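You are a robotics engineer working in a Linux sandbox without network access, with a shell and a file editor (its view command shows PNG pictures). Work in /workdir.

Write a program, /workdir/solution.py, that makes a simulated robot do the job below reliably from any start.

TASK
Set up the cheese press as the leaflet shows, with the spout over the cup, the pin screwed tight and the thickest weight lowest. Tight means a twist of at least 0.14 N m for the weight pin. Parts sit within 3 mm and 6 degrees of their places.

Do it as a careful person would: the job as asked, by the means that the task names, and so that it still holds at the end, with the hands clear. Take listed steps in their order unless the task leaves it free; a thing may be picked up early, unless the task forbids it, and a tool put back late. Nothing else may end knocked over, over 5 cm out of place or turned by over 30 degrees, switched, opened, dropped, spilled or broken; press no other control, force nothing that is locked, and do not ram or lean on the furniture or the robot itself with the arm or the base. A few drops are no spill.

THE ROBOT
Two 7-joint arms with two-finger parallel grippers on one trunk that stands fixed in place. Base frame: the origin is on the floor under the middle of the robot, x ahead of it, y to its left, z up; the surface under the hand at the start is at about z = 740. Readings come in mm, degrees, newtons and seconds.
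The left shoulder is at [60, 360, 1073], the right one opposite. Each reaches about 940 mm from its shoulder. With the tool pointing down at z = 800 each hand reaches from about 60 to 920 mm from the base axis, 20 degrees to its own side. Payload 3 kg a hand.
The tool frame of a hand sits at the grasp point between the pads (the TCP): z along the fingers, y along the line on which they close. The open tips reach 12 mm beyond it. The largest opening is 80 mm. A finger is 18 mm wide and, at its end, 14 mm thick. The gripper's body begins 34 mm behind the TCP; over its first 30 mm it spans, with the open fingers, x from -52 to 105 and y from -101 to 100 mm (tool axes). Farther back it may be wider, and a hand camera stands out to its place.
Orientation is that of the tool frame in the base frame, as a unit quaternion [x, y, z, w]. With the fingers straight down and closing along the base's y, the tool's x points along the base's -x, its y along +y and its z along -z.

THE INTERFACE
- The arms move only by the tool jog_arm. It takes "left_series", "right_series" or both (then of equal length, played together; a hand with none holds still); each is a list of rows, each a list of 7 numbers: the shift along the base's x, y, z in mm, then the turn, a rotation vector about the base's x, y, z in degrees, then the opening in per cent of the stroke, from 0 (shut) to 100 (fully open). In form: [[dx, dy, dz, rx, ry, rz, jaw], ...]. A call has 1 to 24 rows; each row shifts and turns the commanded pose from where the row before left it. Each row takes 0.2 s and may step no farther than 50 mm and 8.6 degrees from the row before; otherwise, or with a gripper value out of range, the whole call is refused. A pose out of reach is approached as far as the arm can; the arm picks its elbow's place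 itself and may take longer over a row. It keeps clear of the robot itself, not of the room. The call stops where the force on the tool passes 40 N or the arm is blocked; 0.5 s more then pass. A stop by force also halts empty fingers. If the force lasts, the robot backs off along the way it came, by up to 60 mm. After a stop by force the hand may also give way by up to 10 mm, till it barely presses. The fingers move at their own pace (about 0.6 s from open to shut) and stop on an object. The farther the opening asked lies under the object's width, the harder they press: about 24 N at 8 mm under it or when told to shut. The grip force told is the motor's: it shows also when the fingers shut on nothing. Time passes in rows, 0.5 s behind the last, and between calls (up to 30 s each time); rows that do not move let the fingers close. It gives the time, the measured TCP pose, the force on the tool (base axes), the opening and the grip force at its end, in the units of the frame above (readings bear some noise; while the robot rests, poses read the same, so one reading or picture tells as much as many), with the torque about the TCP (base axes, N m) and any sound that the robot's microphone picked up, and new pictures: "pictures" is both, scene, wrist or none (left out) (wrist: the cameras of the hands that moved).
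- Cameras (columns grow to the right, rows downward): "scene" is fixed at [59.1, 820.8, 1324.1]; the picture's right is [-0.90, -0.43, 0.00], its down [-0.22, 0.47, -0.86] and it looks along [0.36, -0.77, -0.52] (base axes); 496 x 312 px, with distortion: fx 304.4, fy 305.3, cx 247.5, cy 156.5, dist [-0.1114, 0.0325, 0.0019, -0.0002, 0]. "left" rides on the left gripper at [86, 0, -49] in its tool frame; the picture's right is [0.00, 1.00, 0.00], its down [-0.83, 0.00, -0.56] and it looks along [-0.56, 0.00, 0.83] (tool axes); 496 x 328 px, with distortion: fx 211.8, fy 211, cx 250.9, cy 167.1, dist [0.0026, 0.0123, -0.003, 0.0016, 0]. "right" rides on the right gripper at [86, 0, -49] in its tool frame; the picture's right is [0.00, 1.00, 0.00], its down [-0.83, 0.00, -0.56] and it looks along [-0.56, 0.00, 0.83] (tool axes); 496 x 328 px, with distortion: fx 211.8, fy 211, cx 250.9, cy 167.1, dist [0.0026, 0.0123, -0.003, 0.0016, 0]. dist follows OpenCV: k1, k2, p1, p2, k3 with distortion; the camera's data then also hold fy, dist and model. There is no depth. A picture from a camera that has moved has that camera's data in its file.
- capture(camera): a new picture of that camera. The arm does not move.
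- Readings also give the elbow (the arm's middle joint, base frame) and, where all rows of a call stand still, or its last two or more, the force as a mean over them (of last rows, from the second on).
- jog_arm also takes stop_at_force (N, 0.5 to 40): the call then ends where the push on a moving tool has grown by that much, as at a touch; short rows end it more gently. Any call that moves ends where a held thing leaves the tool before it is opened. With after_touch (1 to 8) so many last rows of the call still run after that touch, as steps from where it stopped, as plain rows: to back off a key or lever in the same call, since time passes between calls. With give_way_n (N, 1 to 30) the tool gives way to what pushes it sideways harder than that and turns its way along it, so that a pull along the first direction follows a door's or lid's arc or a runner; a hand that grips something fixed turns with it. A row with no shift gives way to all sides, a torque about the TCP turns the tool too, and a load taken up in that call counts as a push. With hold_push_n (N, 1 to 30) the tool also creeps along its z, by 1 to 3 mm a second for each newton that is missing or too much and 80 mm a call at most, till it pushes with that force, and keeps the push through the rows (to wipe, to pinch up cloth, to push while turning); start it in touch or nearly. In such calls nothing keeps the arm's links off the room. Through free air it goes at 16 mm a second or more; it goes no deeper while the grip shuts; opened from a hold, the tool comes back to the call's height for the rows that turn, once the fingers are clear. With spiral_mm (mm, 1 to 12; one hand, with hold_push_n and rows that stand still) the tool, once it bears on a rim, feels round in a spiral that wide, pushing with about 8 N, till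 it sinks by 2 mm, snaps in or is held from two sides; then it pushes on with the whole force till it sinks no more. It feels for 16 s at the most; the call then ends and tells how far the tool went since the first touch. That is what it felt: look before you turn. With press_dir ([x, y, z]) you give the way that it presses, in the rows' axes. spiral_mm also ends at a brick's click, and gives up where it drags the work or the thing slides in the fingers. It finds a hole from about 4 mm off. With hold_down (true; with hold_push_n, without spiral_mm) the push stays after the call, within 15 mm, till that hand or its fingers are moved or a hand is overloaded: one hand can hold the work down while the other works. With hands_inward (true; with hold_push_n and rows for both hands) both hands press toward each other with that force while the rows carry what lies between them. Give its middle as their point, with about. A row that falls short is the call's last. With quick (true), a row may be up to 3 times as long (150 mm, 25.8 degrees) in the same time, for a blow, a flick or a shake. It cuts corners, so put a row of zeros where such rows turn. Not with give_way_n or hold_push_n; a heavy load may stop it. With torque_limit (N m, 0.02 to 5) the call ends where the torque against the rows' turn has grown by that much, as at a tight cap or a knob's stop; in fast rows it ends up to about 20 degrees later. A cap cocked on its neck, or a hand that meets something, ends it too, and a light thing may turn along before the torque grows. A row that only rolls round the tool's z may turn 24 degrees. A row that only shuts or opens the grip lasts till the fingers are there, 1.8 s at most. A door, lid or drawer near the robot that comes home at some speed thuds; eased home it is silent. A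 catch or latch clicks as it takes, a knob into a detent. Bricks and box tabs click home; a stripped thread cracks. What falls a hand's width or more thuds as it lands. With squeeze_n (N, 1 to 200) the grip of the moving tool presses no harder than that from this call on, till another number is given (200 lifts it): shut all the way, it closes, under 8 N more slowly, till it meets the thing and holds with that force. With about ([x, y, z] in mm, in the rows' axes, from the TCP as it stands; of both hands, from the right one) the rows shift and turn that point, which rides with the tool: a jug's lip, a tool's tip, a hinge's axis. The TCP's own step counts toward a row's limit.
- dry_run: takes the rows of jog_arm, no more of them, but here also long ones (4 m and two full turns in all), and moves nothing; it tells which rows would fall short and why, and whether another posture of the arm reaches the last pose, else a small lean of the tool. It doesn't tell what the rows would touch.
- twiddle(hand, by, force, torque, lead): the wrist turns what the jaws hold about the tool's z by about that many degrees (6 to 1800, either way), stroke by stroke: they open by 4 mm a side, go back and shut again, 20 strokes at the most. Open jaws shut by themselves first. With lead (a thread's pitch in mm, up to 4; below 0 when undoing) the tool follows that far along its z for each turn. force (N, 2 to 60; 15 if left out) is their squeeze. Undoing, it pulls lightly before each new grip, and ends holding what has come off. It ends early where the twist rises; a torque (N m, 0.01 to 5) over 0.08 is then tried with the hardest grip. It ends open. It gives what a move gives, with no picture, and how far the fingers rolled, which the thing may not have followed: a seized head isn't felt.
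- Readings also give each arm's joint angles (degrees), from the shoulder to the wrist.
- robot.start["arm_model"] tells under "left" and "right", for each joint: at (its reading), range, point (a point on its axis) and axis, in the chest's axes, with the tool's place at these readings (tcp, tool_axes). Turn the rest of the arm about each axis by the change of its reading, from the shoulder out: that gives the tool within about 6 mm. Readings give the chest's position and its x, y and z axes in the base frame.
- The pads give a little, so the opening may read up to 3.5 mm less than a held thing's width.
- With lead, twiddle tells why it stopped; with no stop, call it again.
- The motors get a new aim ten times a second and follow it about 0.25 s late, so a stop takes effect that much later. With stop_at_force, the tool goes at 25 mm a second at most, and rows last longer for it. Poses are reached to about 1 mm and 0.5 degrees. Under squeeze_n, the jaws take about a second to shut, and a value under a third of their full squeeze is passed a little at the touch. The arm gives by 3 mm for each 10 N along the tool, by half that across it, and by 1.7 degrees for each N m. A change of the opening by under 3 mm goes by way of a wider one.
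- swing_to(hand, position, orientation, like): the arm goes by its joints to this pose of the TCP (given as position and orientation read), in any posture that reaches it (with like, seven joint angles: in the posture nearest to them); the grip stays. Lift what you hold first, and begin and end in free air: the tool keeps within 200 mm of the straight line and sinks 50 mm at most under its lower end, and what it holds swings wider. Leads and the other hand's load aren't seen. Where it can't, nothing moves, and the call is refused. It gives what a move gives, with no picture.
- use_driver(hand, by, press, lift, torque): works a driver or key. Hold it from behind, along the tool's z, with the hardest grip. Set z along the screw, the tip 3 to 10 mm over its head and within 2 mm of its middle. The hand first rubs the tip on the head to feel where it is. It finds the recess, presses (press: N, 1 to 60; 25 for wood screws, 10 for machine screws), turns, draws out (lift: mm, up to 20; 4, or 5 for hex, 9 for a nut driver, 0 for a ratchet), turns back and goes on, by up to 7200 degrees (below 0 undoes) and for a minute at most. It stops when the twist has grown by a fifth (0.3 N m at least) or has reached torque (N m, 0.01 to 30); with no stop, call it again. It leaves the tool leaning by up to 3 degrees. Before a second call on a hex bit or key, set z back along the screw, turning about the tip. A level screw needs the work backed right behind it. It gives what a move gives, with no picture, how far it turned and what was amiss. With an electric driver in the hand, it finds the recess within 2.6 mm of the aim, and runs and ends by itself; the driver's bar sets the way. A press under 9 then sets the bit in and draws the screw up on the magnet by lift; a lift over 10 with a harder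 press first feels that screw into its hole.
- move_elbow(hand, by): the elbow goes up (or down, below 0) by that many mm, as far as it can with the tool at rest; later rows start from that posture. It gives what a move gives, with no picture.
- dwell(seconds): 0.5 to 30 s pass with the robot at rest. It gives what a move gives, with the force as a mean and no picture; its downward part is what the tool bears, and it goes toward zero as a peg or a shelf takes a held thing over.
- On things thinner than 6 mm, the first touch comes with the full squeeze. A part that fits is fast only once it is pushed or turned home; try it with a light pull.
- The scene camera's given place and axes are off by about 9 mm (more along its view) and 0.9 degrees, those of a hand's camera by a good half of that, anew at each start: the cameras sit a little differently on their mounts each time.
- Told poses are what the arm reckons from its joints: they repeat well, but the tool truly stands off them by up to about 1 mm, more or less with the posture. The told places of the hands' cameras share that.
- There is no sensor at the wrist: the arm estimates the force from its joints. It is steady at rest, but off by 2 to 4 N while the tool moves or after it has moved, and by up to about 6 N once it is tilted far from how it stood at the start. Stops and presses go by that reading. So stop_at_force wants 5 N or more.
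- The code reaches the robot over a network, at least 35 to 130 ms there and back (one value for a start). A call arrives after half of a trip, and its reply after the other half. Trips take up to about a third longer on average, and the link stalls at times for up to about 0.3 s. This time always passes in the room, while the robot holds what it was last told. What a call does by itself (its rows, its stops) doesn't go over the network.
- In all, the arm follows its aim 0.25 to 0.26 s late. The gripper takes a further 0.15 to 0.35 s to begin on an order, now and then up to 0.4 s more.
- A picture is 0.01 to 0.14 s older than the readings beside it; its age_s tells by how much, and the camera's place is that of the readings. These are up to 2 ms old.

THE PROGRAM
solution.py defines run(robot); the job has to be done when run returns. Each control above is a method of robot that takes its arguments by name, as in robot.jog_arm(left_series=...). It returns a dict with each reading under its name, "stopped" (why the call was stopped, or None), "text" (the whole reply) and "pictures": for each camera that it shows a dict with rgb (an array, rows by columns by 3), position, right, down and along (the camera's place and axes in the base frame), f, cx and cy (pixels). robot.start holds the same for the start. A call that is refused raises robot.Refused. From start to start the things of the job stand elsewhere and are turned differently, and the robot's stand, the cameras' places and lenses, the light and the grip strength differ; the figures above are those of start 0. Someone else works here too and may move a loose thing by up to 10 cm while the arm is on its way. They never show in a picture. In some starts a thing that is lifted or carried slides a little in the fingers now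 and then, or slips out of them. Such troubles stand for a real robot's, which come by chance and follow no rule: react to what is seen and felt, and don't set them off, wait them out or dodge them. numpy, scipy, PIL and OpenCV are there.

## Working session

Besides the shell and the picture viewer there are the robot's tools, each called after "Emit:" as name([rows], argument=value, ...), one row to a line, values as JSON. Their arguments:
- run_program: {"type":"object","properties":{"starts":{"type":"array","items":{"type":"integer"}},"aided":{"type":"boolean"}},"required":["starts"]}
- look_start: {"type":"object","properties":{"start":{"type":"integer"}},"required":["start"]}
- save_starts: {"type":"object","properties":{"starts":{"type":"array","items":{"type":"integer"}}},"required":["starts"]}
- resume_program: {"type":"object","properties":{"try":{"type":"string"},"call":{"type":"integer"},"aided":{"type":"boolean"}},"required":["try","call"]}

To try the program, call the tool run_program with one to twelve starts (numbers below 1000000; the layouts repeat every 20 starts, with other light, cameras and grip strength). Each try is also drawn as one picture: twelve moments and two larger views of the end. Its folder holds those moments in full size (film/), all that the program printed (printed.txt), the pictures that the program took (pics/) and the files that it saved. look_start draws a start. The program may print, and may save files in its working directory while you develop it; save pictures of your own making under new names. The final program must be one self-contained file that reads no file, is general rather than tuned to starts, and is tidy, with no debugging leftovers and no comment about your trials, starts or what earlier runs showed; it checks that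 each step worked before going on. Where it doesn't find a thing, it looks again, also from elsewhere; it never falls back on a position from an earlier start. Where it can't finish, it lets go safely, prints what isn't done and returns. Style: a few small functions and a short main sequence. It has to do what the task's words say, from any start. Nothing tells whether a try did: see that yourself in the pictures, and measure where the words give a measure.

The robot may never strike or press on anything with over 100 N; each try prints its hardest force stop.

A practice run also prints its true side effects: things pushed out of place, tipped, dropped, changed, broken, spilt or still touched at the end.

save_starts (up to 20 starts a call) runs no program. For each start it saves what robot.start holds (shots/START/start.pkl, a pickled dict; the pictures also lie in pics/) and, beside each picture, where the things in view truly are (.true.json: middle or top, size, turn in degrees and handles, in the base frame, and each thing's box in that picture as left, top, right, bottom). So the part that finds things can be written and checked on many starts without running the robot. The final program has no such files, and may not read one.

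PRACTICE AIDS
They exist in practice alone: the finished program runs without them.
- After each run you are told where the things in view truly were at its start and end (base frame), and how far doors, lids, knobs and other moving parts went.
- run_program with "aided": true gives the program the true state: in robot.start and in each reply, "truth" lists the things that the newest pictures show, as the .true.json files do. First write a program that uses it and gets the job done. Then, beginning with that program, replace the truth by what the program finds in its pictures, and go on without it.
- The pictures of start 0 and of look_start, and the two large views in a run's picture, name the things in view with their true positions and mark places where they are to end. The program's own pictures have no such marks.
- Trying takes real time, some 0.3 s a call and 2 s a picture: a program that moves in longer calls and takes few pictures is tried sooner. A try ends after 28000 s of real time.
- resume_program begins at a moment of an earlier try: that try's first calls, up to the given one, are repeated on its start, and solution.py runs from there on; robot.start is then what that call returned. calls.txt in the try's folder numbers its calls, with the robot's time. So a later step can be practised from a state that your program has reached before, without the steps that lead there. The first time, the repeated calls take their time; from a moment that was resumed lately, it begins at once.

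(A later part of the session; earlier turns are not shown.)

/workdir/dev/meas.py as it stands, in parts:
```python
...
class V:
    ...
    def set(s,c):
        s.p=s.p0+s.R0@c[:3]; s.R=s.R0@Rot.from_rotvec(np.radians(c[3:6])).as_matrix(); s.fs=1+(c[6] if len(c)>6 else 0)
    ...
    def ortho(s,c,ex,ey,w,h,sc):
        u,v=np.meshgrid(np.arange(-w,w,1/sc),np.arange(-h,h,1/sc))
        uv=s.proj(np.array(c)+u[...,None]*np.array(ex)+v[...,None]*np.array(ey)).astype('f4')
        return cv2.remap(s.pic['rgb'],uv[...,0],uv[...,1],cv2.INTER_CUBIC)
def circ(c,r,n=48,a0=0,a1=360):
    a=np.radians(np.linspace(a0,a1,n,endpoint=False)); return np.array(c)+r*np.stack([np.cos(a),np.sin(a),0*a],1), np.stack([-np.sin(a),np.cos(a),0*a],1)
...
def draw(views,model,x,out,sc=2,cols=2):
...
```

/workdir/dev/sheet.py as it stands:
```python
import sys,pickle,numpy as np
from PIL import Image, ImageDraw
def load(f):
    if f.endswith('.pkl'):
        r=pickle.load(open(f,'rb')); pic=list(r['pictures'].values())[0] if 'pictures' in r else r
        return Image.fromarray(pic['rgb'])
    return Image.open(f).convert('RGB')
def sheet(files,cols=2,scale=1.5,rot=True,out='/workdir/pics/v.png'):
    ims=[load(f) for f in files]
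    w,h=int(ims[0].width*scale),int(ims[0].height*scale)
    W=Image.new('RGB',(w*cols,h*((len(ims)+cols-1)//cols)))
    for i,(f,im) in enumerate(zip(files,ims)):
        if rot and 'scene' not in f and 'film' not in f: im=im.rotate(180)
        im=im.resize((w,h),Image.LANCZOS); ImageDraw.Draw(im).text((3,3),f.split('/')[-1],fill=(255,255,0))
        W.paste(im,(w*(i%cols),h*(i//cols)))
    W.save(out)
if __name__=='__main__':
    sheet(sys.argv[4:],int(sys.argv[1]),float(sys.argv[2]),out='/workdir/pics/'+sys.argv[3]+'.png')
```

```bash
cd /workdir/dev; cat > m2.py <<'E'
from meas import *
np.set_printoptions(precision=2,suppress=True,linewidth=200)
cal={s:np.load(f'/tmp/cal{s}.npy') for s in 'RL'}
def L(n):
    v=V(f'/workdir/runs/006_start13/{n}.pkl'); v.set(cal[n[0]]); return v
def side(v,c,w=60,h=50,sc=4):
    "picture on the vertical plane through c that faces the camera"
    d=np.array(c)-v.p; d[2]=0; d/=np.linalg.norm(d); ex=np.array([d[1],-d[0],0])
    im=v.ortho(c,ex,[0,0,-1],w,h,sc); return grid(im,w,h,sc)
def top(v,c,w=60,h=50,sc=4,yaw=0):
    R=Rot.from_euler('z',yaw,degrees=True).as_matrix()
    return grid(v.ortho(c,R@[0,-1,0],R@[-1,0,0],w,h,sc),w,h,sc)
def grid(im,w,h,sc):
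    o=im.copy()
    for g in range(-200,201,10):
        cv2.line(o,(int((g+w)*sc),0),(int((g+w)*sc),2000),(255,0,0) if g==0 else (0,255,255),1); cv2.line(o,(0,int((g+h)*sc)),(2000,int((g+h)*sc)),(255,0,0) if g==0 else (0,255,255),1)
    return cv2.addWeighted(im,.7,o,.3,0)
def save(T,cols,out='v1'):
    while len(T)%cols: T.append(T[0]*0)
    Image.fromarray(np.vstack([np.hstack(T[i:i+cols]) for i in range(0,len(T),cols)])).save(f'/workdir/pics/{out}.png')
if __name__=='__main__':
    T=[top(L('Rt0'),[497.5,-82,745]),top(L('Rt1'),[497.5,-82,745]),side(L('Rfol1'),[557.5,-267,767]),
       side(L('Rpin1'),[499.5,-350,777]),top(L('Rpin0'),[499.5,-350,805]),side(L('Rcup1'),[585,-557,765]),
       side(L('Rpost0'),[667.5,-362,899]),side(L('Lplate1'),[673,154,781]),top(L('Ltray0'),[450+13.6+50*.755,127-11.8-50*.656,756],yaw=-41)]
    save(T,3)
E
python3 m2.py
```

```text
(no output)
```

View /workdir/pics/v1.png

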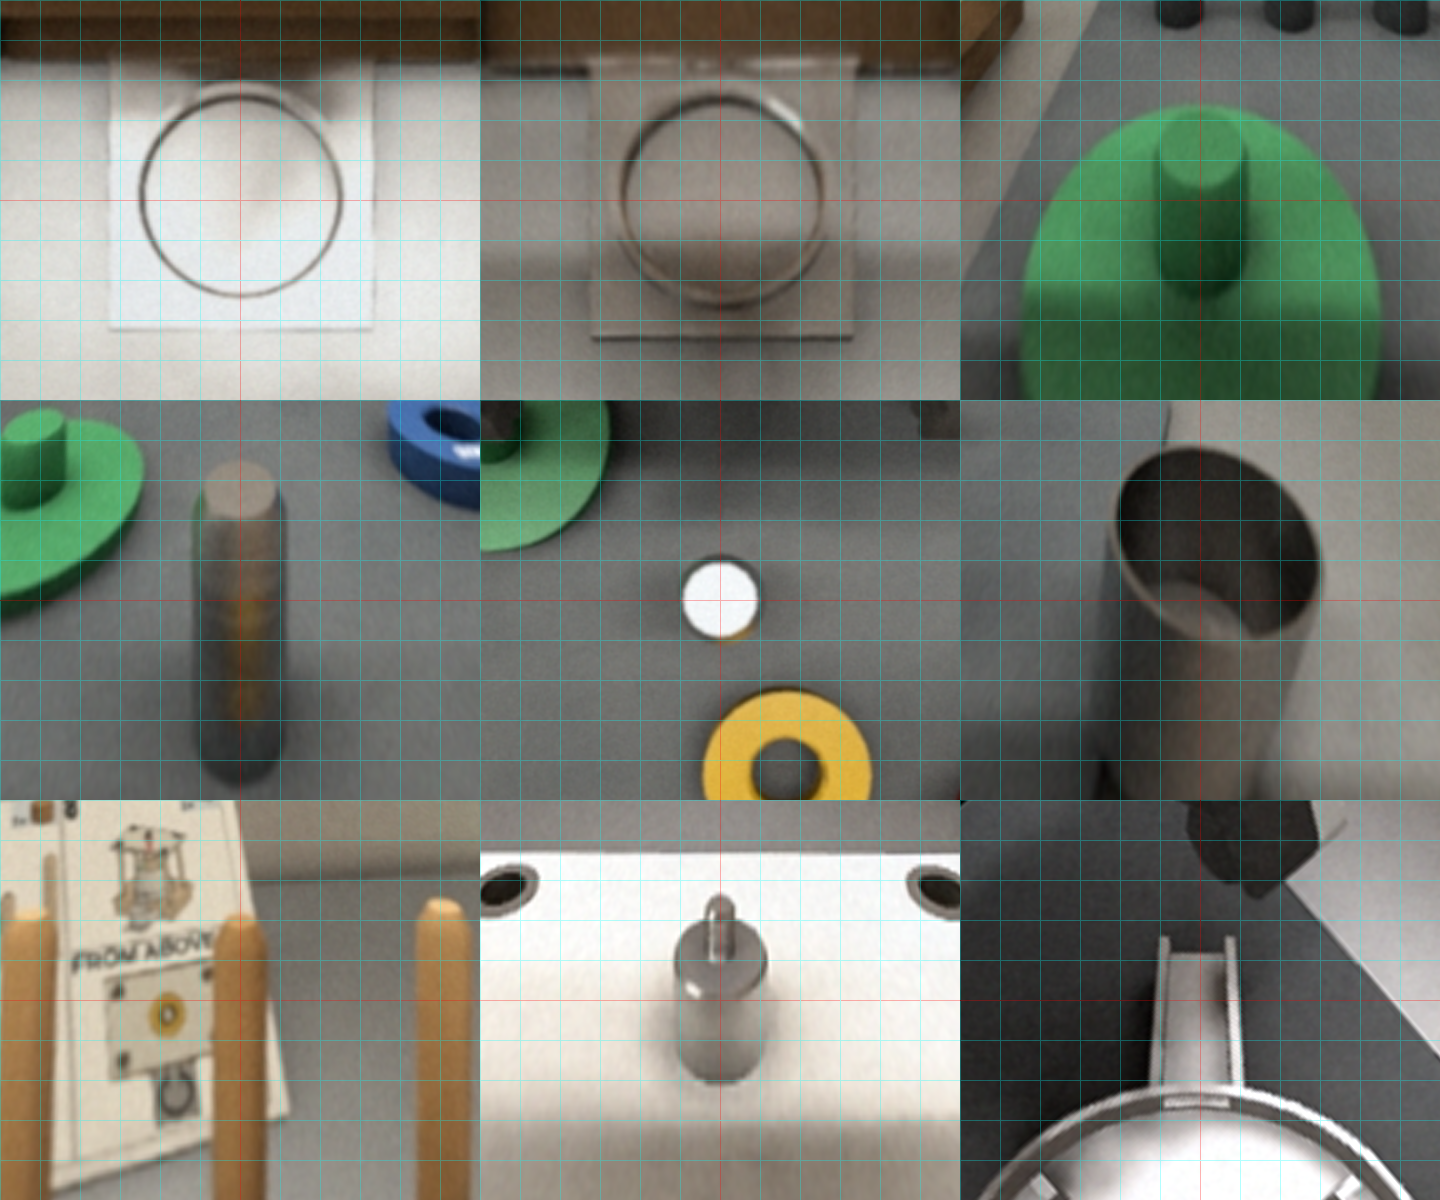

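```bash
cd /workdir/dev; cat > m3.py <<'E'
from m2 import *
def arcs(v,c,r,z,kind,n=48):
    d=v.p-np.array([c[0],c[1],z]); a=np.degrees(np.arctan2(d[1],d[0]))
    if kind=='all': return circ([c[0],c[1],z],r,n)
    if kind=='near': return circ([c[0],c[1],z],r,n//2,a-55,a+55)
    if kind=='far': return circ([c[0],c[1],z],r,n//2,a+110,a+250)
def meas(name,views,c,rings,out=None,rng=(3,2,1.5,1.2,1,1)):
    vs=[L(n) for n in views]
    def model(x,i): return cat([arcs(vs[i],x[:2],x[2+2*k],x[3+2*k],r[2]) for k,r in enumerate(rings)])
    x=fit(vs,model,np.r_[c,[q for r in rings for q in r[:2]]],rng,np.full(2+2*len(rings),3.)); print(name,x[:2],[tuple(x[2+2*k:4+2*k].round(1).tolist()) for k in range(len(rings))])
    if out: draw(vs,model,x,f'/workdir/pics/{out}.png',1.6)
Rb=[f'Rb{i}' for i in range(1,12)]
meas('ring',Rb,[601.7,-82],[(65,793,'all'),(61.5,793,'all')])
meas('cupring',['Rt0','Rt1','Rb8','Rb7'],[498,-82],[(25.5,746,'all'),(24,743,'far')])
meas('fol',['Rfol0','Rfol1','Rb1','Rb4','Rb8'],[557.5,-267],[(42,754,'all'),(42,748,'near'),(9.5,782,'all'),(11,754,'near')])
meas('pin',['Rpin0','Rpin1','Rthin1'],[499.5,-350],[(9,806,'all'),(12,748,'near')])
meas('thin',['Rthin0','Rthin1','Rpin0','Rthick0'],[437.5,-372],[(29,760,'all'),(29,748,'near'),(14,760,'all')])
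meas('thick',['Rthick0','Rthick1','Rthin0'],[411.5,-462],[(29,778,'all'),(29,748,'near'),(14,778,'all')])
meas('push',['Rpush0','Rpush1'],[497,-568],[(22,780,'all'),(23,740,'near')])
meas('mould',[f'Lmould{i}' for i in range(4)],[529,324],[(47,829,'all'),(44.5,829,'all'),(43,803,'far')])
meas('tray',[f'Ltray{i}' for i in range(4)],[436.4,138.8],[(60,769,'all'),(58,769,'all'),(58,751,'far')])
meas('boss',[f'Lplate{i}' for i in range(4)],[673,154],[(12,790,'all'),(12,770,'near'),(3,804,'all')])
vs=[L(f'Lplate{i}') for i in range(4)]
def model(x,i):
    cx,cy,z,yaw,hu,hv,ro,w,d0,zh,ri,zi=x
    R=Rot.from_euler('z',yaw,degrees=True).as_matrix(); d1=d0
    l=[circ([a*hv,b*hu,zh],ro,24) for a in(-1,1) for b in(-1,1)]+[circ([a*hv,b*hu,zi],ri,24) for a in(-1,1) for b in(-1,1)]
    l+=[seg([-d0,-w,0],[d1,-w,0]),seg([-d0,w,0],[d1,w,0]),seg([d1,-w,0],[d1,w,0]),seg([-d0,-w,0],[-d0,w,0])]
    P,T=cat(l); return P@R.T+[cx,cy,z],T@R.T
print('plate',fit(vs,model,[673,154,770,-1,75,45,12,95,64,0.3,8,0.3],(3,2,1.5,1.2)))
vs=[L(n) for n in Rb]
def model(x,i):
    l=[circ([601.74+a*45,-82.05+b*75,x[1]],x[0],24) for a in(-1,1) for b in(-1,1)]
    return cat(l)
print('socket',fit(vs,model,[8.5,789.5],(2,1.5,1.2)))
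T=[top(L('Lplate0'),[628,229,770],30,25,8),top(L('Rb3'),[556.7,-157,789.5],30,25,8),top(L('Rt0'),[556.7,-157,789.5],30,25,8),
 top(L('Ltray0'),[436.4,138.8,758],120,100,2,yaw=-41),side(L('Ltray3'),[436.4,138.8,758],120,100,2),side(L('Lmould1'),[529,324,799],120,100,2)]
save(T,3)
E
python3 m3.py | grep -v '^n '
```

```text
ring [601.63 -82.05] [(65.2, 793.3), (62.2, 790.8)]
cupring [498.48 -82.17] [(25.3, 746.2), (24.4, 743.2)]
fol [ 557.6  -267.23] [(42.0, 755.7), (41.3, 748.3), (10.5, 780.7), (10.5, 754.4)]
pin [ 499.71 -349.92] [(9.2, 805.0), (11.5, 746.7)]
thin [ 437.51 -371.77] [(29.1, 759.0), (29.0, 747.5), (13.9, 759.4)]
thick [ 411.31 -461.72] [(28.9, 777.6), (29.0, 748.3), (13.9, 777.7)]
push [ 496.82 -567.96] [(22.0, 780.9), (23.5, 739.7)]
mould [529.15 323.95] [(46.7, 829.8), (44.6, 829.1), (43.6, 803.3)]
tray [437.55 139.4 ] [(59.1, 768.4), (59.0, 768.4), (57.4, 753.7)]
boss [674.34 153.99] [(11.9, 791.0), (11.9, 772.0), (2.9, 804.1)]
plate [674.31 153.95 772.09  -0.3   75.01  44.96  11.86  94.97  63.95   0.7    7.44   1.08]
socket [  7.89 789.48]
```

View /workdir/pics/v1.png

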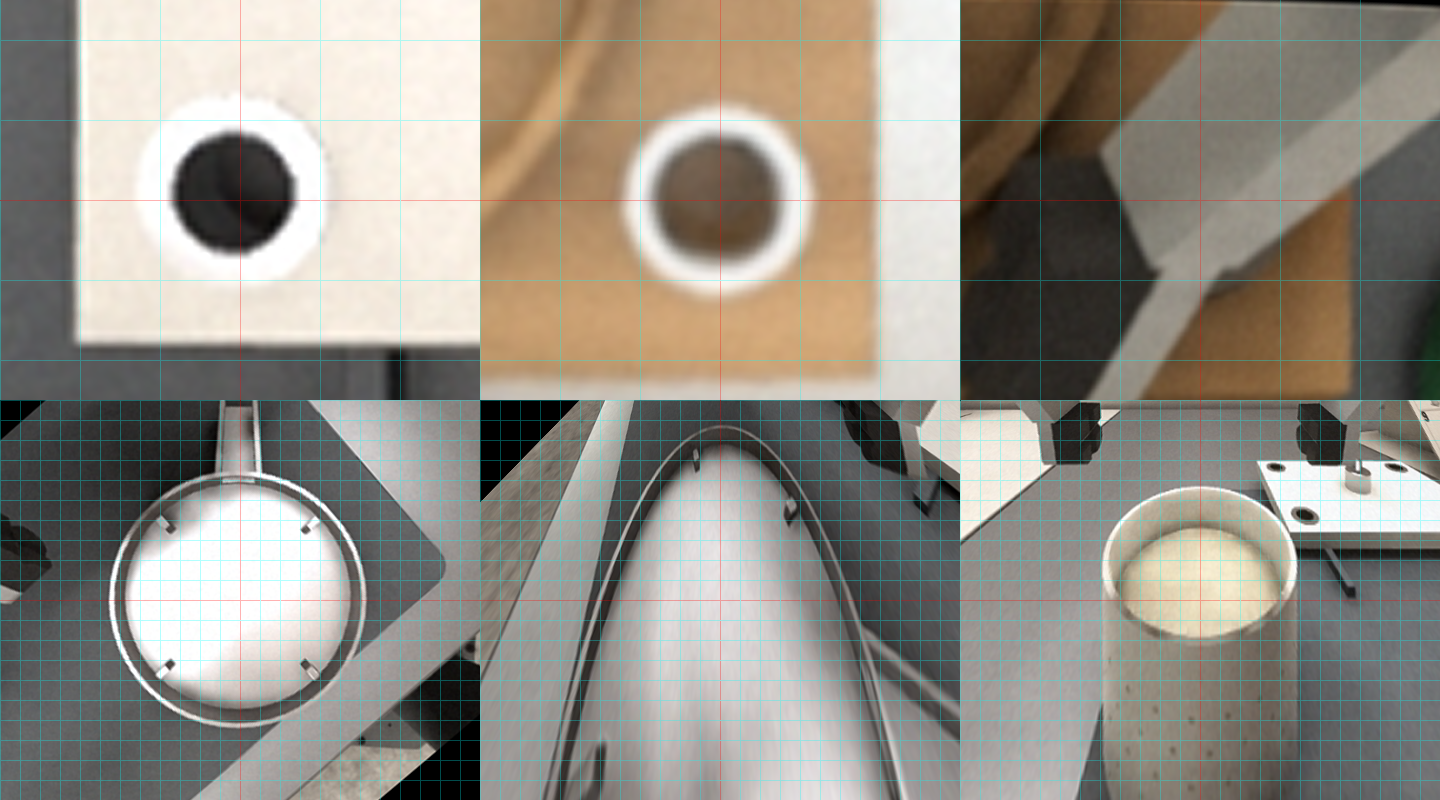

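```bash
cd /workdir; cat > dev/base1.py <<'E'
import numpy as np, pickle, json
from scipy.spatial.transform import Rotation as Rot
np.set_printoptions(precision=1,suppress=True,linewidth=200)
DOWN = np.diag([-1., 1., -1.]); Z=np.array([0,0,1.])
def rv(x=0,y=0,z=0): return Rot.from_rotvec(np.radians([x,y,z])).as_matrix()
def ori(yaw,pitch=0): return rv(z=yaw)@rv(y=-pitch)@DOWN
class Arm:
    def __init__(s, robot, side):
        s.r=robot; s.side=side; s.last=robot.start; s.sync(); s.jaw=100
    def sync(s):
        s.p=np.array(s.last[s.side+'_position'],float); s.R=Rot.from_quat(s.last[s.side+'_orientation']).as_matrix()
    def rows(s,rows,**kw):
        for i in range(0,len(rows),24):
            s.last=s.r.jog_arm(**{s.side+'_series':rows[i:i+24]},**kw)
            if s.last['stopped']: break
        s.sync(); return s.last
    def go(s,p=None,R=None,gap=None,step=40,**kw):
        p=s.p if p is None else np.array(p,float); R=s.R if R is None else R
        if gap is not None: s.jaw=gap/.8
        d=p-s.p; w=np.degrees(Rot.from_matrix(R@s.R.T).as_rotvec())
        n=max(1,int(np.ceil(max(np.linalg.norm(d)/step,np.linalg.norm(w)/8))))
        r=s.rows([[*map(float,d/n),*map(float,w/n),s.jaw]]*n,**kw)
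        if r['stopped']: s.say('  stop')
        return r
    def to(s,p,R=None,**kw):
        s.go(p,R,**kw); s.go(p,R)
    def grip(s,gap,**kw):
        s.jaw=gap/.8; return s.rows([[0,0,0,0,0,0,s.jaw]],**kw)
    def say(s,t):
        r=s.last; g=lambda k: r[s.side+'_'+k]
        extra=[l for l in r['text'].split('\n') if not l.startswith(('left','right','chest','time'))]
        print(t,'t',r['time'],s.p,'F',g('force'),'T',g('torque'),'gap',g('finger_gap'),g('grasp_force'),extra)
    def shot(s,name,cam=None):
        r=s.r.capture(camera=cam or s.side); r['pose']=(s.p,s.R); pickle.dump(r,open(name+'.pkl','wb')); return r
def truth(robot,name,r=None):
    return [t for t in (r or robot.start)['truth'] if t['name']==name]
def tell(robot,name):
    r=robot.capture(camera='scene'); print('   truth',[(t['centre'],t['yaw'],t['tilt'],t['foot_top_z']) for t in truth(robot,name,r)])
E
cat dev/base1.py > solution.py; cat >> solution.py <<'E'
def run(robot):
    L=Arm(robot,'left'); A=Arm(robot,'right')
    L.go([400,450,1100])
    b=truth(robot,'press base')[0]; Rb=rv(z=b['yaw']+90); c=np.array(b['centre'])+Rb@[34.5,0,0]; c[2]=740
    cup=np.array(truth(robot,'whey cup')[0]['centre'])
    A.go(cup+[0,0,260],ori(0)); A.to(cup+[0,0,80]); A.shot('cup_hover'); A.to(cup+[0,0,10],step=20); A.grip(0); A.say('cup grip')
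    A.go(A.p+[0,0,230]); A.say('lift'); A.shot('cup_held')
    t=c+Rb@[-103.5,0,3+31]
    A.go(t+[0,0,230],ori(0)); A.to(t+[0,0,60]); A.shot('cup_over'); A.to(t+[0,0,10]); A.say('over')
    A.go(t-[0,0,4],step=2,stop_at_force=6); A.grip(66); A.say('cup down'); A.go(A.p+[0,0,100]); A.shot('cup_done'); tell(robot,'whey cup')
    posts=sorted([t['centre'] for t in truth(robot,'guide post')],key=lambda p:-p[1])
    for i,(p,h) in enumerate(zip(posts,[(45,75),(45,-75),(-45,75),(-45,-75)])):
        p=np.array(p); p[2]=905
        A.go([*A.p[:2],1000]); A.go(p+[0,0,95],ori(0),gap=40); A.to(p+[0,0,50]); A.shot(f'post_hover{i}'); A.to(p,step=20); A.grip(0); A.say('post grip')
        A.go(p+[0,0,30],step=10); A.go(p+[0,0,195]); A.say('lift'); A.shot(f'post_held{i}')
        t=c+Rb@[*h,50+157]
        A.go([*t[:2],1100],ori(0)); A.to(t+[0,0,15]); A.shot(f'post_over{i}'); A.say('over')
        A.go(t-[0,0,50],step=4,stop_at_force=8); A.grip(35); A.say('post down'); A.go(A.p+[0,0,60]); tell(robot,'guide post')
    A.go([450,-100,1080]); A.shot('posts_done')
E
```

```text
(no output)
```

Emit:
run_program(starts=[18], aided=true)

```text
start 18: the program ran to its end; ended at 114 s after 99 calls; force stops 0; side effects: none; picture: runs/007_start18/film.png
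truly, at the start (base frame, mm): press base middle [600.0, -9.0, 767.0], turned -92.0 degrees; guide post middle [667.0, -202.0, 834.0], turned -90.0 degrees; guide post middle [667.0, -257.0, 834.0], turned -90.0 degrees; guide post middle [667.0, -312.0, 834.0], turned -90.0 degrees; guide post middle [667.0, -367.0, 834.0], turned -90.0 degrees; drip tray middle [470.0, 182.0, 758.0], turned -89.0 degrees; filled cheese mould middle [402.0, 330.0, 788.0], turned -38.0 degrees; mould follower middle [404.0, -196.0, 765.0], turned 119.0 degrees; pusher block middle [481.0, -549.0, 760.0], turned -35.0 degrees; press plate middle [636.0, 237.0, 780.0], turned -89.0 degrees; thick weight middle [405.0, -401.0, 763.0], turned -72.0 degrees; medium weight middle [532.0, -446.0, 757.0], turned -85.0 degrees; thin weight middle [424.0, -64.0, 746.0], turned 138.0 degrees; whey cup middle [767.0, -472.0, 761.0], turned -47.0 degrees; weight pin middle [553.0, -375.0, 777.0], turned -9.0 degrees; parts board middle [546.0, 281.0, 748.0], turned -89.0 degrees
truly, at the end (base frame, mm): press base middle [600.0, -9.0, 767.0], turned -92.0 degrees; guide post middle [682.0, 63.0, 854.0], turned -90.0 degrees; guide post middle [676.0, -87.0, 854.0], turned -91.0 degrees; guide post middle [593.0, 67.0, 854.0], turned -90.0 degrees; guide post middle [586.0, -83.0, 854.0], turned -90.0 degrees; drip tray middle [470.0, 182.0, 758.0], turned -89.0 degrees; filled cheese mould middle [402.0, 330.0, 788.0], turned -38.0 degrees; mould follower middle [404.0, -196.0, 765.0], turned 119.0 degrees; pusher block middle [481.0, -549.0, 760.0], turned -35.0 degrees; press plate middle [636.0, 237.0, 780.0], turned -89.0 degrees; thick weight middle [405.0, -401.0, 763.0], turned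 -72.0 degrees; medium weight middle [532.0, -446.0, 757.0], turned -85.0 degrees; thin weight middle [424.0, -64.0, 746.0], turned 138.0 degrees; whey cup middle [531.0, -7.0, 765.0], turned -47.0 degrees; weight pin middle [553.0, -375.0, 777.0], turned -9.0 degrees; parts board middle [542.0, -322.0, 754.0], turned -90.0 degrees
57.5  905.5] F [1.4, -0.5, 1.8] T [0.02, 0.13, 0.04] gap 13.2 34.3 []
lift t 58.7 [ 666.7 -257.  1100.1] F [1.4, 0.5, 0.7] T [-0.11, 0.06, 0.11] gap 13.2 34.1 []
over t 62.6 [676.7 -87.6 961. ] F [1.9, -0.6, 0.7] T [0.04, 0.08, 0.01] gap 13.2 34.4 []
  stop t 65.8 [676.4 -86.3 925.5] F [1.6, 1.0, 1.8] T [-0.21, 0.13, 0.1] gap 13.2 34.0 ["stopped in row 12 (right hand): the force on the tool changed by as much as was asked; the commanded pose now lies on the row's line, as far along as the tool got"]
post down t 67.0 [676.4 -86.2 925.5] F [1.3, 1.1, 1.2] T [-0.13, 0.07, 0.11] gap 35.3 0.0 []
   truth [([682.0, 63.0, 854.0], -90.0, 0, [768.0, 940.0]), ([676.0, -87.0, 854.0], -91.0, 0, [768.0, 940.0]), ([667.0, -312.0, 834.0], -90.0, 0, [748.0, 920.0]), ([667.0, -367.0, 834.0], -90.0, 0, [748.0, 920.0])]
post grip t 75.8 [ 666.8 -312.3  905.1] F [1.4, 1.1, 0.8] T [-0.22, 0.08, -0.09] gap 13.2 34.0 []
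lift t 78.6 [ 666.6 -312.  1100. ] F [2.4, -0.2, 1.1] T [0.0, 0.39, 0.06] gap 13.2 34.3 []
over t 85.0 [591.2  66.3 962.7] F [0.7, 1.7, 1.7] T [-0.16, 0.02, 0.12] gap 13.2 34.6 []
  stop t 88.2 [592.8  67.1 925.4] F [1.9, 0.8, 1.0] T [-0.03, 0.24, 0.14] gap 13.2 33.7 ["stopped in row 12 (right hand): the force on the tool changed by as much as was asked; the commanded pose now lies on the row's line, as far along as the tool got"]
post down t 89.4 [592.8  67.1 925.4] F [1.4, 0.5, 0.7] T [-0.03, 0.2, 0.12] gap 35.3 0.1 []
   truth [([682.0, 63.0, 854.0], -90.0, 0, [768.0, 940.0]), ([676.0, -87.0, 854.0], -91.0, 0, [768.0, 940.0]), ([592.0, 67.0, 854.0], -90.0, 0, [768.0, 940.0]), ([667.0, -367.0, 834.0], -90.0, 0, [748.0, 920.0])]
post grip t 99.5 [ 666.9 -367.5  904.5] F [1.0, -0.4, -0.2] T [-0.07, 0.04, 0.06] gap 13.2 34.3 []
lift t 102.5 [ 667.2 -366.4 1099.8] F [1.6, -0.8, 0.0] T [-0.04, 0.22, -0.05] gap 13.2 33.6 []
over t 107.0 [586.6 -84.1 961.9] F [1.5, -0.2, 1.2] T [-0.01, 0.14, 0.09] gap 13.2 34.1 []
  stop t 110.1 [586.7 -83.4 924.3] F [1.6, 0.6, 1.9] T [-0.23, 0.24, -0.09] gap 13.2 33.8 ["stopped in row 12 (right hand): the force on the tool changed by as much as was asked; the commanded pose now lies on the row's line, as far along as the tool got"]
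post down t 111.3 [586.7 -83.4 924.3] F [1.4, 0.5, 2.0] T [-0.16, 0.21, -0.13] gap 35.3 0.0 []
   truth [([682.0, 63.0, 854.0], -90.0, 0, [768.0, 940.0]), ([676.0, -87.0, 854.0], -91.0, 0, [768.0, 940.0]), ([593.0, 67.0, 854.0], -90.0, 0, [768.0, 940.0]), ([586.0, -83.0, 854.0], -90.0, 0, [768.0, 940.0])]
```

```bash
cd /workdir; head -14 runs/007_start18/printed.txt | cut -c1-170; cd runs/007_start18; python3 ../../dev/sheet.py 3 1 v1 cup_hover.pkl cup_held.pkl cup_over.pkl post_hover0.pkl post_held0.pkl post_over0.pkl post_over2.pkl posts_done.pkl cup_done.pkl
```

```text
cup grip t 10.6 [ 766.9 -471.8  770.6] F [2.5, -0.1, 1.3] T [-0.04, 0.26, -0.06] gap 50.6 34.1 []
lift t 12.3 [ 766.9 -472.1 1000.4] F [1.4, 0.0, 0.8] T [-0.03, 0.25, 0.0] gap 50.6 33.9 []
over t 20.4 [530.5  -7.1 783.4] F [2.9, 1.3, 0.9] T [-0.16, 0.19, 0.12] gap 50.6 33.3 []
  stop t 22.3 [530.6  -6.6 774.8] F [3.9, 1.3, 1.4] T [-0.08, 0.36, 0.01] gap 50.6 33.8 ["stopped in row 7 (right hand): the force on the tool changed by as much as was a
cup down t 23.5 [530.6  -6.5 774.8] F [3.9, 1.4, 1.2] T [-0.11, 0.39, -0.01] gap 65.5 0.1 []
   truth [([531.0, -7.0, 765.0], -47.0, 0, [744.0, 786.0])]
post grip t 35.0 [ 666.5 -201.6  905.5] F [0.2, 0.9, 2.5] T [-0.09, -0.09, 0.06] gap 13.2 34.2 []
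lift t 37.8 [ 667.1 -201.7 1100. ] F [-0.6, 0.7, 0.5] T [-0.13, 0.06, -0.06] gap 13.2 34.0 []
over t 42.1 [681.4  63.4 962. ] F [1.9, 0.5, 1.7] T [-0.12, 0.22, -0.02] gap 13.2 34.0 []
  stop t 45.3 [682.1  63.4 925.6] F [-0.1, 0.6, 0.7] T [0.01, 0.02, 0.14] gap 13.2 34.0 ["stopped in row 12 (right hand): the force on the tool changed by as much as was 
post down t 46.5 [682.1  63.4 925.5] F [-0.3, 0.5, 0.1] T [0.01, 0.01, 0.09] gap 35.3 0.2 []
   truth [([682.0, 63.0, 854.0], -90.0, 0, [768.0, 940.0]), ([667.0, -257.0, 834.0], -90.0, 0, [748.0, 920.0]), ([667.0, -312.0, 834.0], -90.0, 0, [748.0, 920.0]), ([667.
post grip t 55.9 [ 666.5 -257.5  905.5] F [1.4, -0.5, 1.8] T [0.02, 0.13, 0.04] gap 13.2 34.3 []
lift t 58.7 [ 666.7 -257.  1100.1] F [1.4, 0.5, 0.7] T [-0.11, 0.06, 0.11] gap 13.2 34.1 []
```

View /workdir/pics/v1.png

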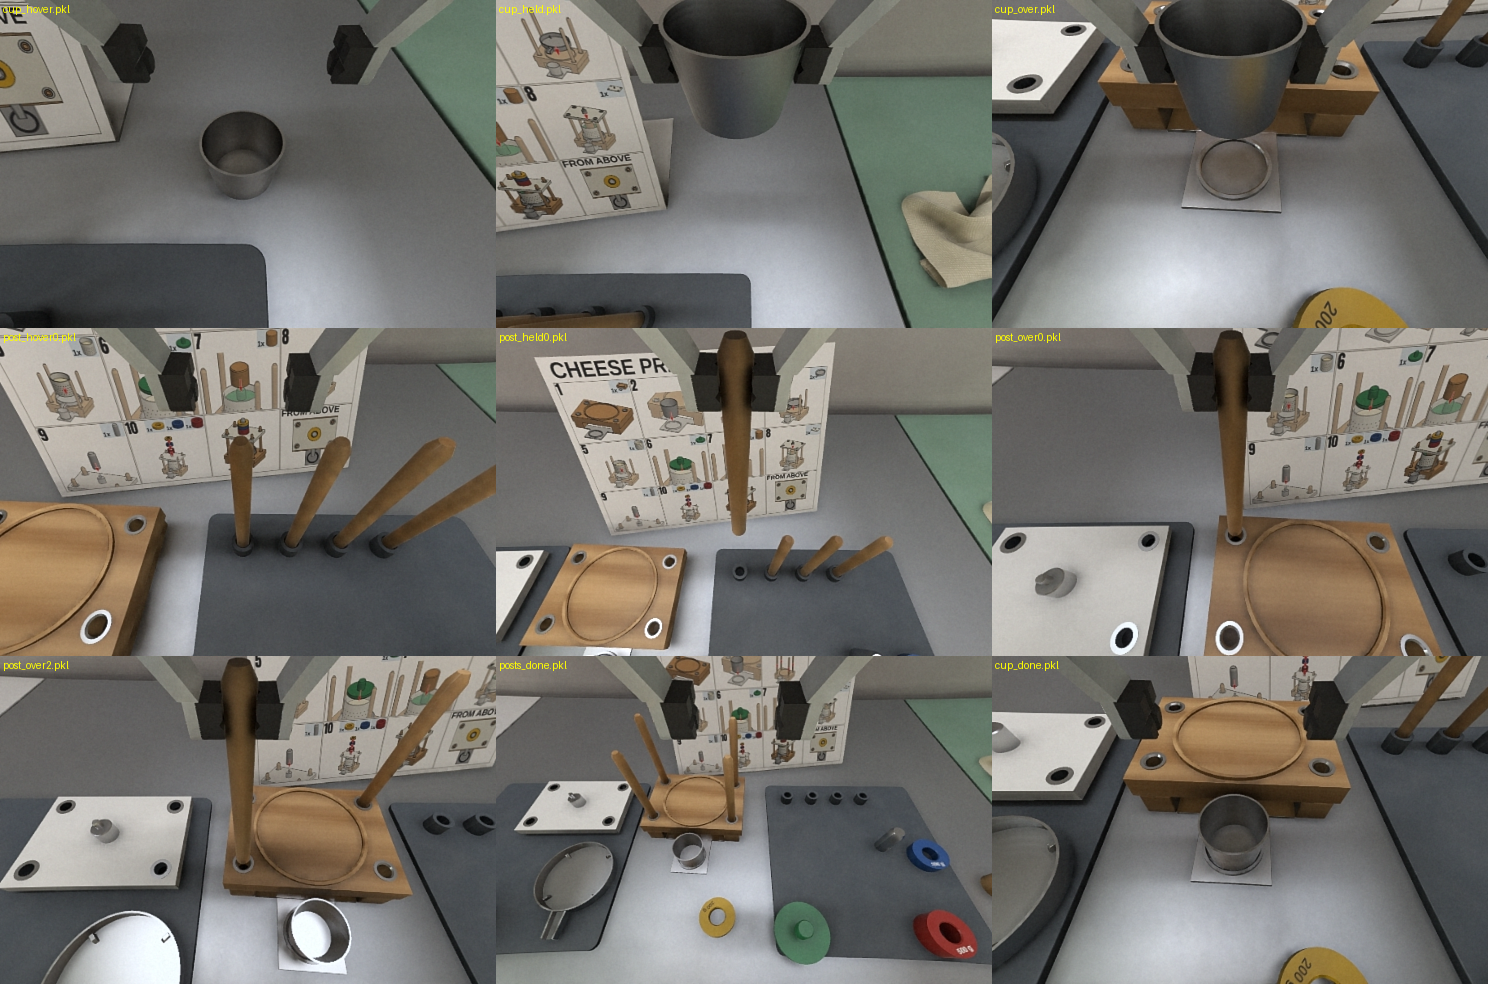

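```bash
cd /workdir; cat dev/base1.py > solution.py; cat >> solution.py <<'E'
def run(robot):
    r=robot.dwell(seconds=.5); robot.start.update(r)
    L=Arm(robot,'left'); A=Arm(robot,'right')
    by=-2.1; Rb=rv(z=by); c=np.array([634.4,-10,740])
    A.go([400,-400,1080])
    # tray
    tc=np.array([488,182.3,748]); ph=-11
    g=tc+rv(z=1+ph)@[59,0,17]; R=ori(1+ph-90)
    L.go(g+[0,0,250],R,gap=24); L.to(g+[0,0,70]); L.shot('tray_hover'); L.to(g,step=15); L.grip(0); L.say('tray grip')
    L.go(g+[0,0,20],step=5); L.go(g+[0,0,210],step=25); L.say('lift'); L.shot('tray_held'); tell(robot,'drip tray')
    t=c+rv(z=by+ph)@[59,0,50+17]; R=ori(by+ph-90)
    L.to(t+[0,0,170],R,step=25); L.shot('tray_over'); tell(robot,'drip tray'); L.go(t+[0,0,12],step=10,stop_at_force=8); L.shot('tray_low'); L.shot('tray_scene','scene'); L.say('low')
    L.go(t-[0,0,5],step=2,stop_at_force=6); L.grip(16); L.say('tray down'); L.go(L.p+[0,0,200],step=20); tell(robot,'drip tray'); tell(robot,'guide post')
    # mould
    mc=np.array([402,330,748.]); ph=20
    g=mc+rv(z=ph)@[45.7,0,73]; R=ori(ph-90)
    L.go(g+[0,0,200],R,gap=24); L.to(g+[0,0,70]); L.shot('mould_hover'); L.to(g,step=15); L.grip(0); L.say('mould grip')
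    L.go(g+[0,0,20],step=5); L.go(g+[0,0,220],step=25); L.say('lift'); L.shot('mould_held'); tell(robot,'filled cheese mould')
    t=c+rv(z=by+ph)@[45.7,0,53+73]; R=ori(by+ph-90)
    L.to(t+[0,0,175],R,step=25); L.shot('mould_over'); tell(robot,'filled cheese mould'); L.go(t+[0,0,25],step=10,stop_at_force=8); L.shot('mould_low'); L.say('low')
    L.go(t-[0,0,8],step=2,stop_at_force=6); L.grip(16); L.say('mould down'); L.go(L.p+[0,0,160],step=20); tell(robot,'filled cheese mould'); tell(robot,'drip tray')
    L.go([450,400,1080])
E
```

```text
(no output)
```

Emit:
resume_program(try="runs/007_start18", call=99, aided=true)

```text
start 18: the program ran to its end; ended at 184 s after 48 calls; force stops 1, the hardest at 54 N; side effects: none; picture: runs/008_start18/film.png
truly, at the start (base frame, mm): press base middle [600.0, -9.0, 767.0], turned -92.0 degrees; guide post middle [667.0, -202.0, 834.0], turned -90.0 degrees; guide post middle [667.0, -257.0, 834.0], turned -90.0 degrees; guide post middle [667.0, -312.0, 834.0], turned -90.0 degrees; guide post middle [667.0, -367.0, 834.0], turned -90.0 degrees; drip tray middle [470.0, 182.0, 758.0], turned -89.0 degrees; filled cheese mould middle [402.0, 330.0, 788.0], turned -38.0 degrees; mould follower middle [404.0, -196.0, 765.0], turned 119.0 degrees; pusher block middle [481.0, -549.0, 760.0], turned -35.0 degrees; press plate middle [636.0, 237.0, 780.0], turned -89.0 degrees; thick weight middle [405.0, -401.0, 763.0], turned -72.0 degrees; medium weight middle [532.0, -446.0, 757.0], turned -85.0 degrees; thin weight middle [424.0, -64.0, 746.0], turned 138.0 degrees; whey cup middle [767.0, -472.0, 761.0], turned -47.0 degrees; weight pin middle [553.0, -375.0, 777.0], turned -9.0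 degrees; parts board middle [546.0, 281.0, 748.0], turned -89.0 degrees
truly, at the end (base frame, mm): press base middle [600.0, -9.0, 767.0], turned -92.0 degrees; guide post middle [682.0, 63.0, 854.0], turned -90.0 degrees; guide post middle [676.0, -87.0, 854.0], turned -91.0 degrees; guide post middle [593.0, 67.0, 854.0], turned -90.0 degrees; guide post middle [586.0, -83.0, 854.0], turned -90.0 degrees; drip tray middle [470.0, 181.0, 758.0], turned -89.0 degrees; filled cheese mould middle [636.0, -10.0, 830.0], turned -41.0 degrees; mould follower middle [404.0, -196.0, 765.0], turned 119.0 degrees; pusher block middle [481.0, -549.0, 760.0], turned -35.0 degrees; press plate middle [632.0, 233.0, 780.0], turned -94.0 degrees; thick weight middle [405.0, -401.0, 763.0], turned -72.0 degrees; medium weight middle [532.0, -446.0, 757.0], turned -85.0 degrees; thin weight middle [424.0, -64.0, 746.0], turned 138.0 degrees; whey cup middle [531.0, -7.0, 765.0], turned -47.0 degrees; weight pin middle [553.0, -375.0, 777.0], turned -9.0 degrees; parts board middle [546.0, 281.0, 748.0], turned -89.0 degrees
ap 26.7 0.1 ['stops so far: 1, the hardest at 54 N', 'stopped in row 1 (left hand): the force on the tool passed its limit at 54 N (the readings are from after the stop); the commanded pose is now the measured one']
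tray grip t 126.7 [551.7 169.1 782.3] F [-0.2, -0.3, 3.8] T [0.2, -0.31, 0.14] gap 0.0 26.3 ['stops so far: 1, the hardest at 54 N']
lift t 129.9 [545.8 172.2 975.2] F [1.4, 0.6, -0.7] T [-0.11, 0.0, -0.01] gap 0.0 26.1 ['stops so far: 1, the hardest at 54 N']
   truth [([470.0, 181.0, 758.0], -89.0, 0, [748.0, 768.0])]
   truth [([470.0, 181.0, 758.0], -89.0, 0, [748.0, 768.0])]
low t 140.8 [691.5 -23.1 818.6] F [1.3, 0.9, -0.5] T [-0.06, -0.01, 0.21] gap 0.0 25.8 ['stops so far: 1, the hardest at 54 N']
  stop t 143.7 [692.3 -23.6 806.3] F [0.7, -0.3, -1.0] T [-0.13, -0.16, 0.13] gap 0.0 25.8 ['stops so far: 1, the hardest at 54 N', "stopped in row 9 (left hand): the force on the tool changed by as much as was asked; the commanded pose now lies on the row's line, as far along as the tool got"]
tray down t 144.9 [692.3 -23.5 806.1] F [0.6, 1.2, -1.4] T [-0.05, -0.15, 0.06] gap 16.0 0.2 ['stops so far: 1, the hardest at 54 N']
   truth [([470.0, 181.0, 758.0], -89.0, 0, [748.0, 768.0])]
   truth [([682.0, 63.0, 854.0], -90.0, 0, [768.0, 940.0]), ([676.0, -87.0, 854.0], -91.0, 0, [768.0, 940.0]), ([593.0, 67.0, 854.0], -90.0, 0, [768.0, 940.0]), ([586.0, -83.0, 854.0], -90.0, 0, [768.0, 940.0])]
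mould grip t 156.7 [444.1 345.5 820.4] F [1.0, 0.7, -0.8] T [0.09, -0.12, 0.16] gap 4.0 34.3 ['stops so far: 1, the hardest at 54 N']
lift t 160.5 [ 445.1  345.8 1041. ] F [1.0, 0.0, -4.6] T [-0.05, -0.38, -0.05] gap 4.0 33.6 ['stops so far: 1, the hardest at 54 N']
   truth [([404.0, 330.0, 1008.0], -39.0, 0, [968.0, 1049.0])]
   truth [([635.0, -9.0, 1008.0], -41.0, 0, [968.0, 1048.0])]
low t 172.4 [678.1   4.1 891.3] F [0.4, 0.4, -4.8] T [-0.11, -0.18, 0.11] gap 4.0 34.0 ['stops so far: 1, the hardest at 54 N']
  stop t 176.7 [678.    4.2 862.5] F [1.1, 1.1, -2.9] T [0.01, -0.17, 0.13] gap 4.0 34.1 ['stops so far: 1, the hardest at 54 N', "stopped in row 17 (left hand): the force on the tool changed by as much as was asked; the commanded pose now lies on the row's line, as far along as the tool got"]
mould down t 177.8 [678.1   4.2 862.7] F [0.0, 1.0, 0.5] T [-0.11, -0.3, 0.15] gap 16.0 0.0 ['stops so far: 1, the hardest at 54 N']
   truth [([636.0, -10.0, 830.0], -41.0, 0, [790.0, 870.0])]
   truth [([470.0, 181.0, 758.0], -89.0, 0, [748.0, 768.0])]
```

```bash
cd /workdir; python3 - <<'E'
s=open('solution.py').read()
s=s.replace("L.go(g+[0,0,250],R,gap=24); L.to(g+[0,0,70]); L.shot('tray_hover'); L.to(g,step=15)","L.go(g+[0,0,250],R,gap=11); L.to(g+[0,0,70]); L.shot('tray_hover'); L.to(g+[0,0,22]); L.go(g,step=5,stop_at_force=6)")
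s+='''
    def pick(A,name,g,yaw,gap,up=200):
        g=np.array(g,float); A.go([*A.p[:2],1030]); A.go([*g[:2],1030],ori(yaw),gap=gap); A.to(g+[0,0,70]); A.shot(name+'_hover'); A.to(g+[0,0,30]); A.go(g,step=5,stop_at_force=6); A.grip(0); A.say(name+' grip')
        A.go([*g[:2],1030]); A.say('lift'); A.shot(name+'_held')
    def put(A,name,t,yaw,gap,hi,over=8):
        A.to([*t[:2],1030],ori(yaw)); A.shot(name+'_over'); A.to(t+[0,0,hi]); A.shot(name+'_low'); A.go(t-[0,0,over],step=3,stop_at_force=6); A.grip(gap); A.say(name+' down'); A.go([*A.p[:2],1030]); A.shot(name+'_done')
    pick(A,'fol',[404,-196,748+25],0,40); put(A,'fol',c+[0,0,53+54+25],by,34,45); tell(robot,'mould follower')
    pick(A,'push',[481,-549,740+30],0,66); put(A,'push',c+[0,0,53+54+8+30],by,58,45); tell(robot,'pusher block')
    A.go([400,-400,1080])
    pick(L,'plate',[636,237,757+27],0,44); put(L,'plate',c+[0,0,53+54+8+40+27],by-1,40,60); tell(robot,'press plate'); tell(robot,'guide post')
    L.go([450,400,1080])
'''
open('solution.py','w').write(s)
E
```

```text
(no output)
```

Emit:
resume_program(try="runs/007_start18", call=99, aided=true)

```text
start 18: the program ran to its end; ended at 270 s after 118 calls; force stops 0; side effects: none; picture: runs/009_start18/film.png
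truly, at the start (base frame, mm): press base middle [600.0, -9.0, 767.0], turned -92.0 degrees; guide post middle [667.0, -202.0, 834.0], turned -90.0 degrees; guide post middle [667.0, -257.0, 834.0], turned -90.0 degrees; guide post middle [667.0, -312.0, 834.0], turned -90.0 degrees; guide post middle [667.0, -367.0, 834.0], turned -90.0 degrees; drip tray middle [470.0, 182.0, 758.0], turned -89.0 degrees; filled cheese mould middle [402.0, 330.0, 788.0], turned -38.0 degrees; mould follower middle [404.0, -196.0, 765.0], turned 119.0 degrees; pusher block middle [481.0, -549.0, 760.0], turned -35.0 degrees; press plate middle [636.0, 237.0, 780.0], turned -89.0 degrees; thick weight middle [405.0, -401.0, 763.0], turned -72.0 degrees; medium weight middle [532.0, -446.0, 757.0], turned -85.0 degrees; thin weight middle [424.0, -64.0, 746.0], turned 138.0 degrees; whey cup middle [767.0, -472.0, 761.0], turned -47.0 degrees; weight pin middle [553.0, -375.0, 777.0], turned -9.0 degrees; parts board middle [546.0, 281.0, 748.0], turned -89.0 degrees
truly, at the end (base frame, mm): press base middle [600.0, -9.0, 767.0], turned -92.0 degrees; guide post middle [682.0, 63.0, 854.0], turned -90.0 degrees; guide post middle [676.0, -87.0, 854.0], turned -91.0 degrees; guide post middle [593.0, 67.0, 854.0], turned -90.0 degrees; guide post middle [586.0, -83.0, 854.0], turned -90.0 degrees; drip tray middle [617.0, -11.0, 800.0], turned -92.0 degrees; filled cheese mould middle [635.0, -10.0, 834.0], turned -41.0 degrees; mould follower middle [635.0, -10.0, 866.0], turned 117.0 degrees; pusher block middle [635.0, -11.0, 879.0], turned -37.0 degrees; press plate middle [634.0, -11.0, 922.0], turned -93.0 degrees; thick weight middle [405.0, -401.0, 763.0], turned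 -72.0 degrees; medium weight middle [532.0, -446.0, 757.0], turned -85.0 degrees; thin weight middle [424.0, -64.0, 746.0], turned 138.0 degrees; whey cup middle [531.0, -7.0, 765.0], turned -47.0 degrees; weight pin middle [553.0, -375.0, 777.0], turned -9.0 degrees; parts board middle [546.0, 281.0, 748.0], turned -89.0 degrees
77.8 [677.9   3.4 867. ] F [-0.7, 0.6, -1.6] T [0.02, -0.41, 0.19] gap 3.8 34.1 ["stopped in row 16 (left hand): the force on the tool changed by as much as was asked; the commanded pose now lies on the row's line, as far along as the tool got"]
mould down t 179.0 [677.9   3.4 867.2] F [0.4, -1.3, -0.3] T [0.05, -0.27, 0.04] gap 15.8 0.1 []
   truth [([635.0, -10.0, 834.0], -40.0, 0, [794.0, 874.0])]
   truth [([618.0, -11.0, 800.0], -92.0, 0, [790.0, 810.0])]
fol grip t 194.5 [ 404.6 -196.1  772.7] F [0.7, 0.2, 1.6] T [0.08, 0.07, 0.24] gap 23.3 34.3 []
lift t 196.5 [ 403.1 -196.4 1030.2] F [-0.1, -0.2, 0.7] T [0.02, -0.03, -0.02] gap 23.3 34.3 []
  stop t 206.1 [634.8  -9.6 873.9] F [0.1, 0.4, 2.6] T [-0.05, -0.01, 0.1] gap 23.3 34.1 ["stopped in row 17 (right hand): the force on the tool changed by as much as was asked; the commanded pose now lies on the row's line, as far along as the tool got"]
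fol down t 207.3 [634.8  -9.6 873.8] F [-0.2, 0.5, 2.1] T [-0.13, 0.02, 0.08] gap 34.2 0.1 []
   truth [([634.0, -10.0, 866.0], 117.0, 0, [849.0, 883.0])]
push grip t 221.3 [ 481.2 -548.7  770.3] F [0.5, 0.4, 0.6] T [0.11, -0.07, -0.01] gap 44.9 34.2 []
lift t 223.3 [ 480.7 -548.2 1028.9] F [0.6, -0.2, 0.4] T [0.08, 0.07, -0.01] gap 44.9 34.2 []
  stop t 233.8 [635.2 -10.  889.3] F [-0.1, -0.3, 3.0] T [0.02, -0.01, -0.03] gap 44.9 34.4 ["stopped in row 17 (right hand): the force on the tool changed by as much as was asked; the commanded pose now lies on the row's line, as far along as the tool got"]
push down t 235.4 [634.8 -10.8 889.4] F [0.1, -0.2, 2.0] T [-0.06, -0.04, -0.05] gap 58.0 0.1 []
   truth [([635.0, -11.0, 879.0], -37.0, 0, [859.0, 899.0])]
plate grip t 251.8 [636.  236.7 784.1] F [1.1, -0.2, 0.4] T [-0.35, -0.34, 0.31] gap 23.7 33.6 []
lift t 253.8 [ 635.6  236.4 1029. ] F [-0.7, -0.1, -4.9] T [-0.08, -0.31, 0.04] gap 23.7 34.2 []
  stop t 263.7 [634.  -10.1 925.9] F [1.2, 0.2, -3.2] T [-0.01, -0.08, 0.08] gap 23.7 33.8 ["stopped in row 22 (left hand): the force on the tool changed by as much as was asked; the commanded pose now lies on the row's line, as far along as the tool got"]
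plate down t 264.9 [634.1 -10.1 926. ] F [0.9, 1.1, -1.0] T [-0.07, -0.12, 0.04] gap 39.9 0.1 []
   truth [([634.0, -11.0, 922.0], -93.0, 0, [899.0, 945.0])]
   truth [([682.0, 63.0, 854.0], -90.0, 0, [768.0, 940.0]), ([676.0, -87.0, 854.0], -91.0, 0, [768.0, 940.0]), ([593.0, 67.0, 854.0], -90.0, 0, [768.0, 940.0]), ([586.0, -83.0, 854.0], -90.0, 0, [768.0, 940.0])]
```

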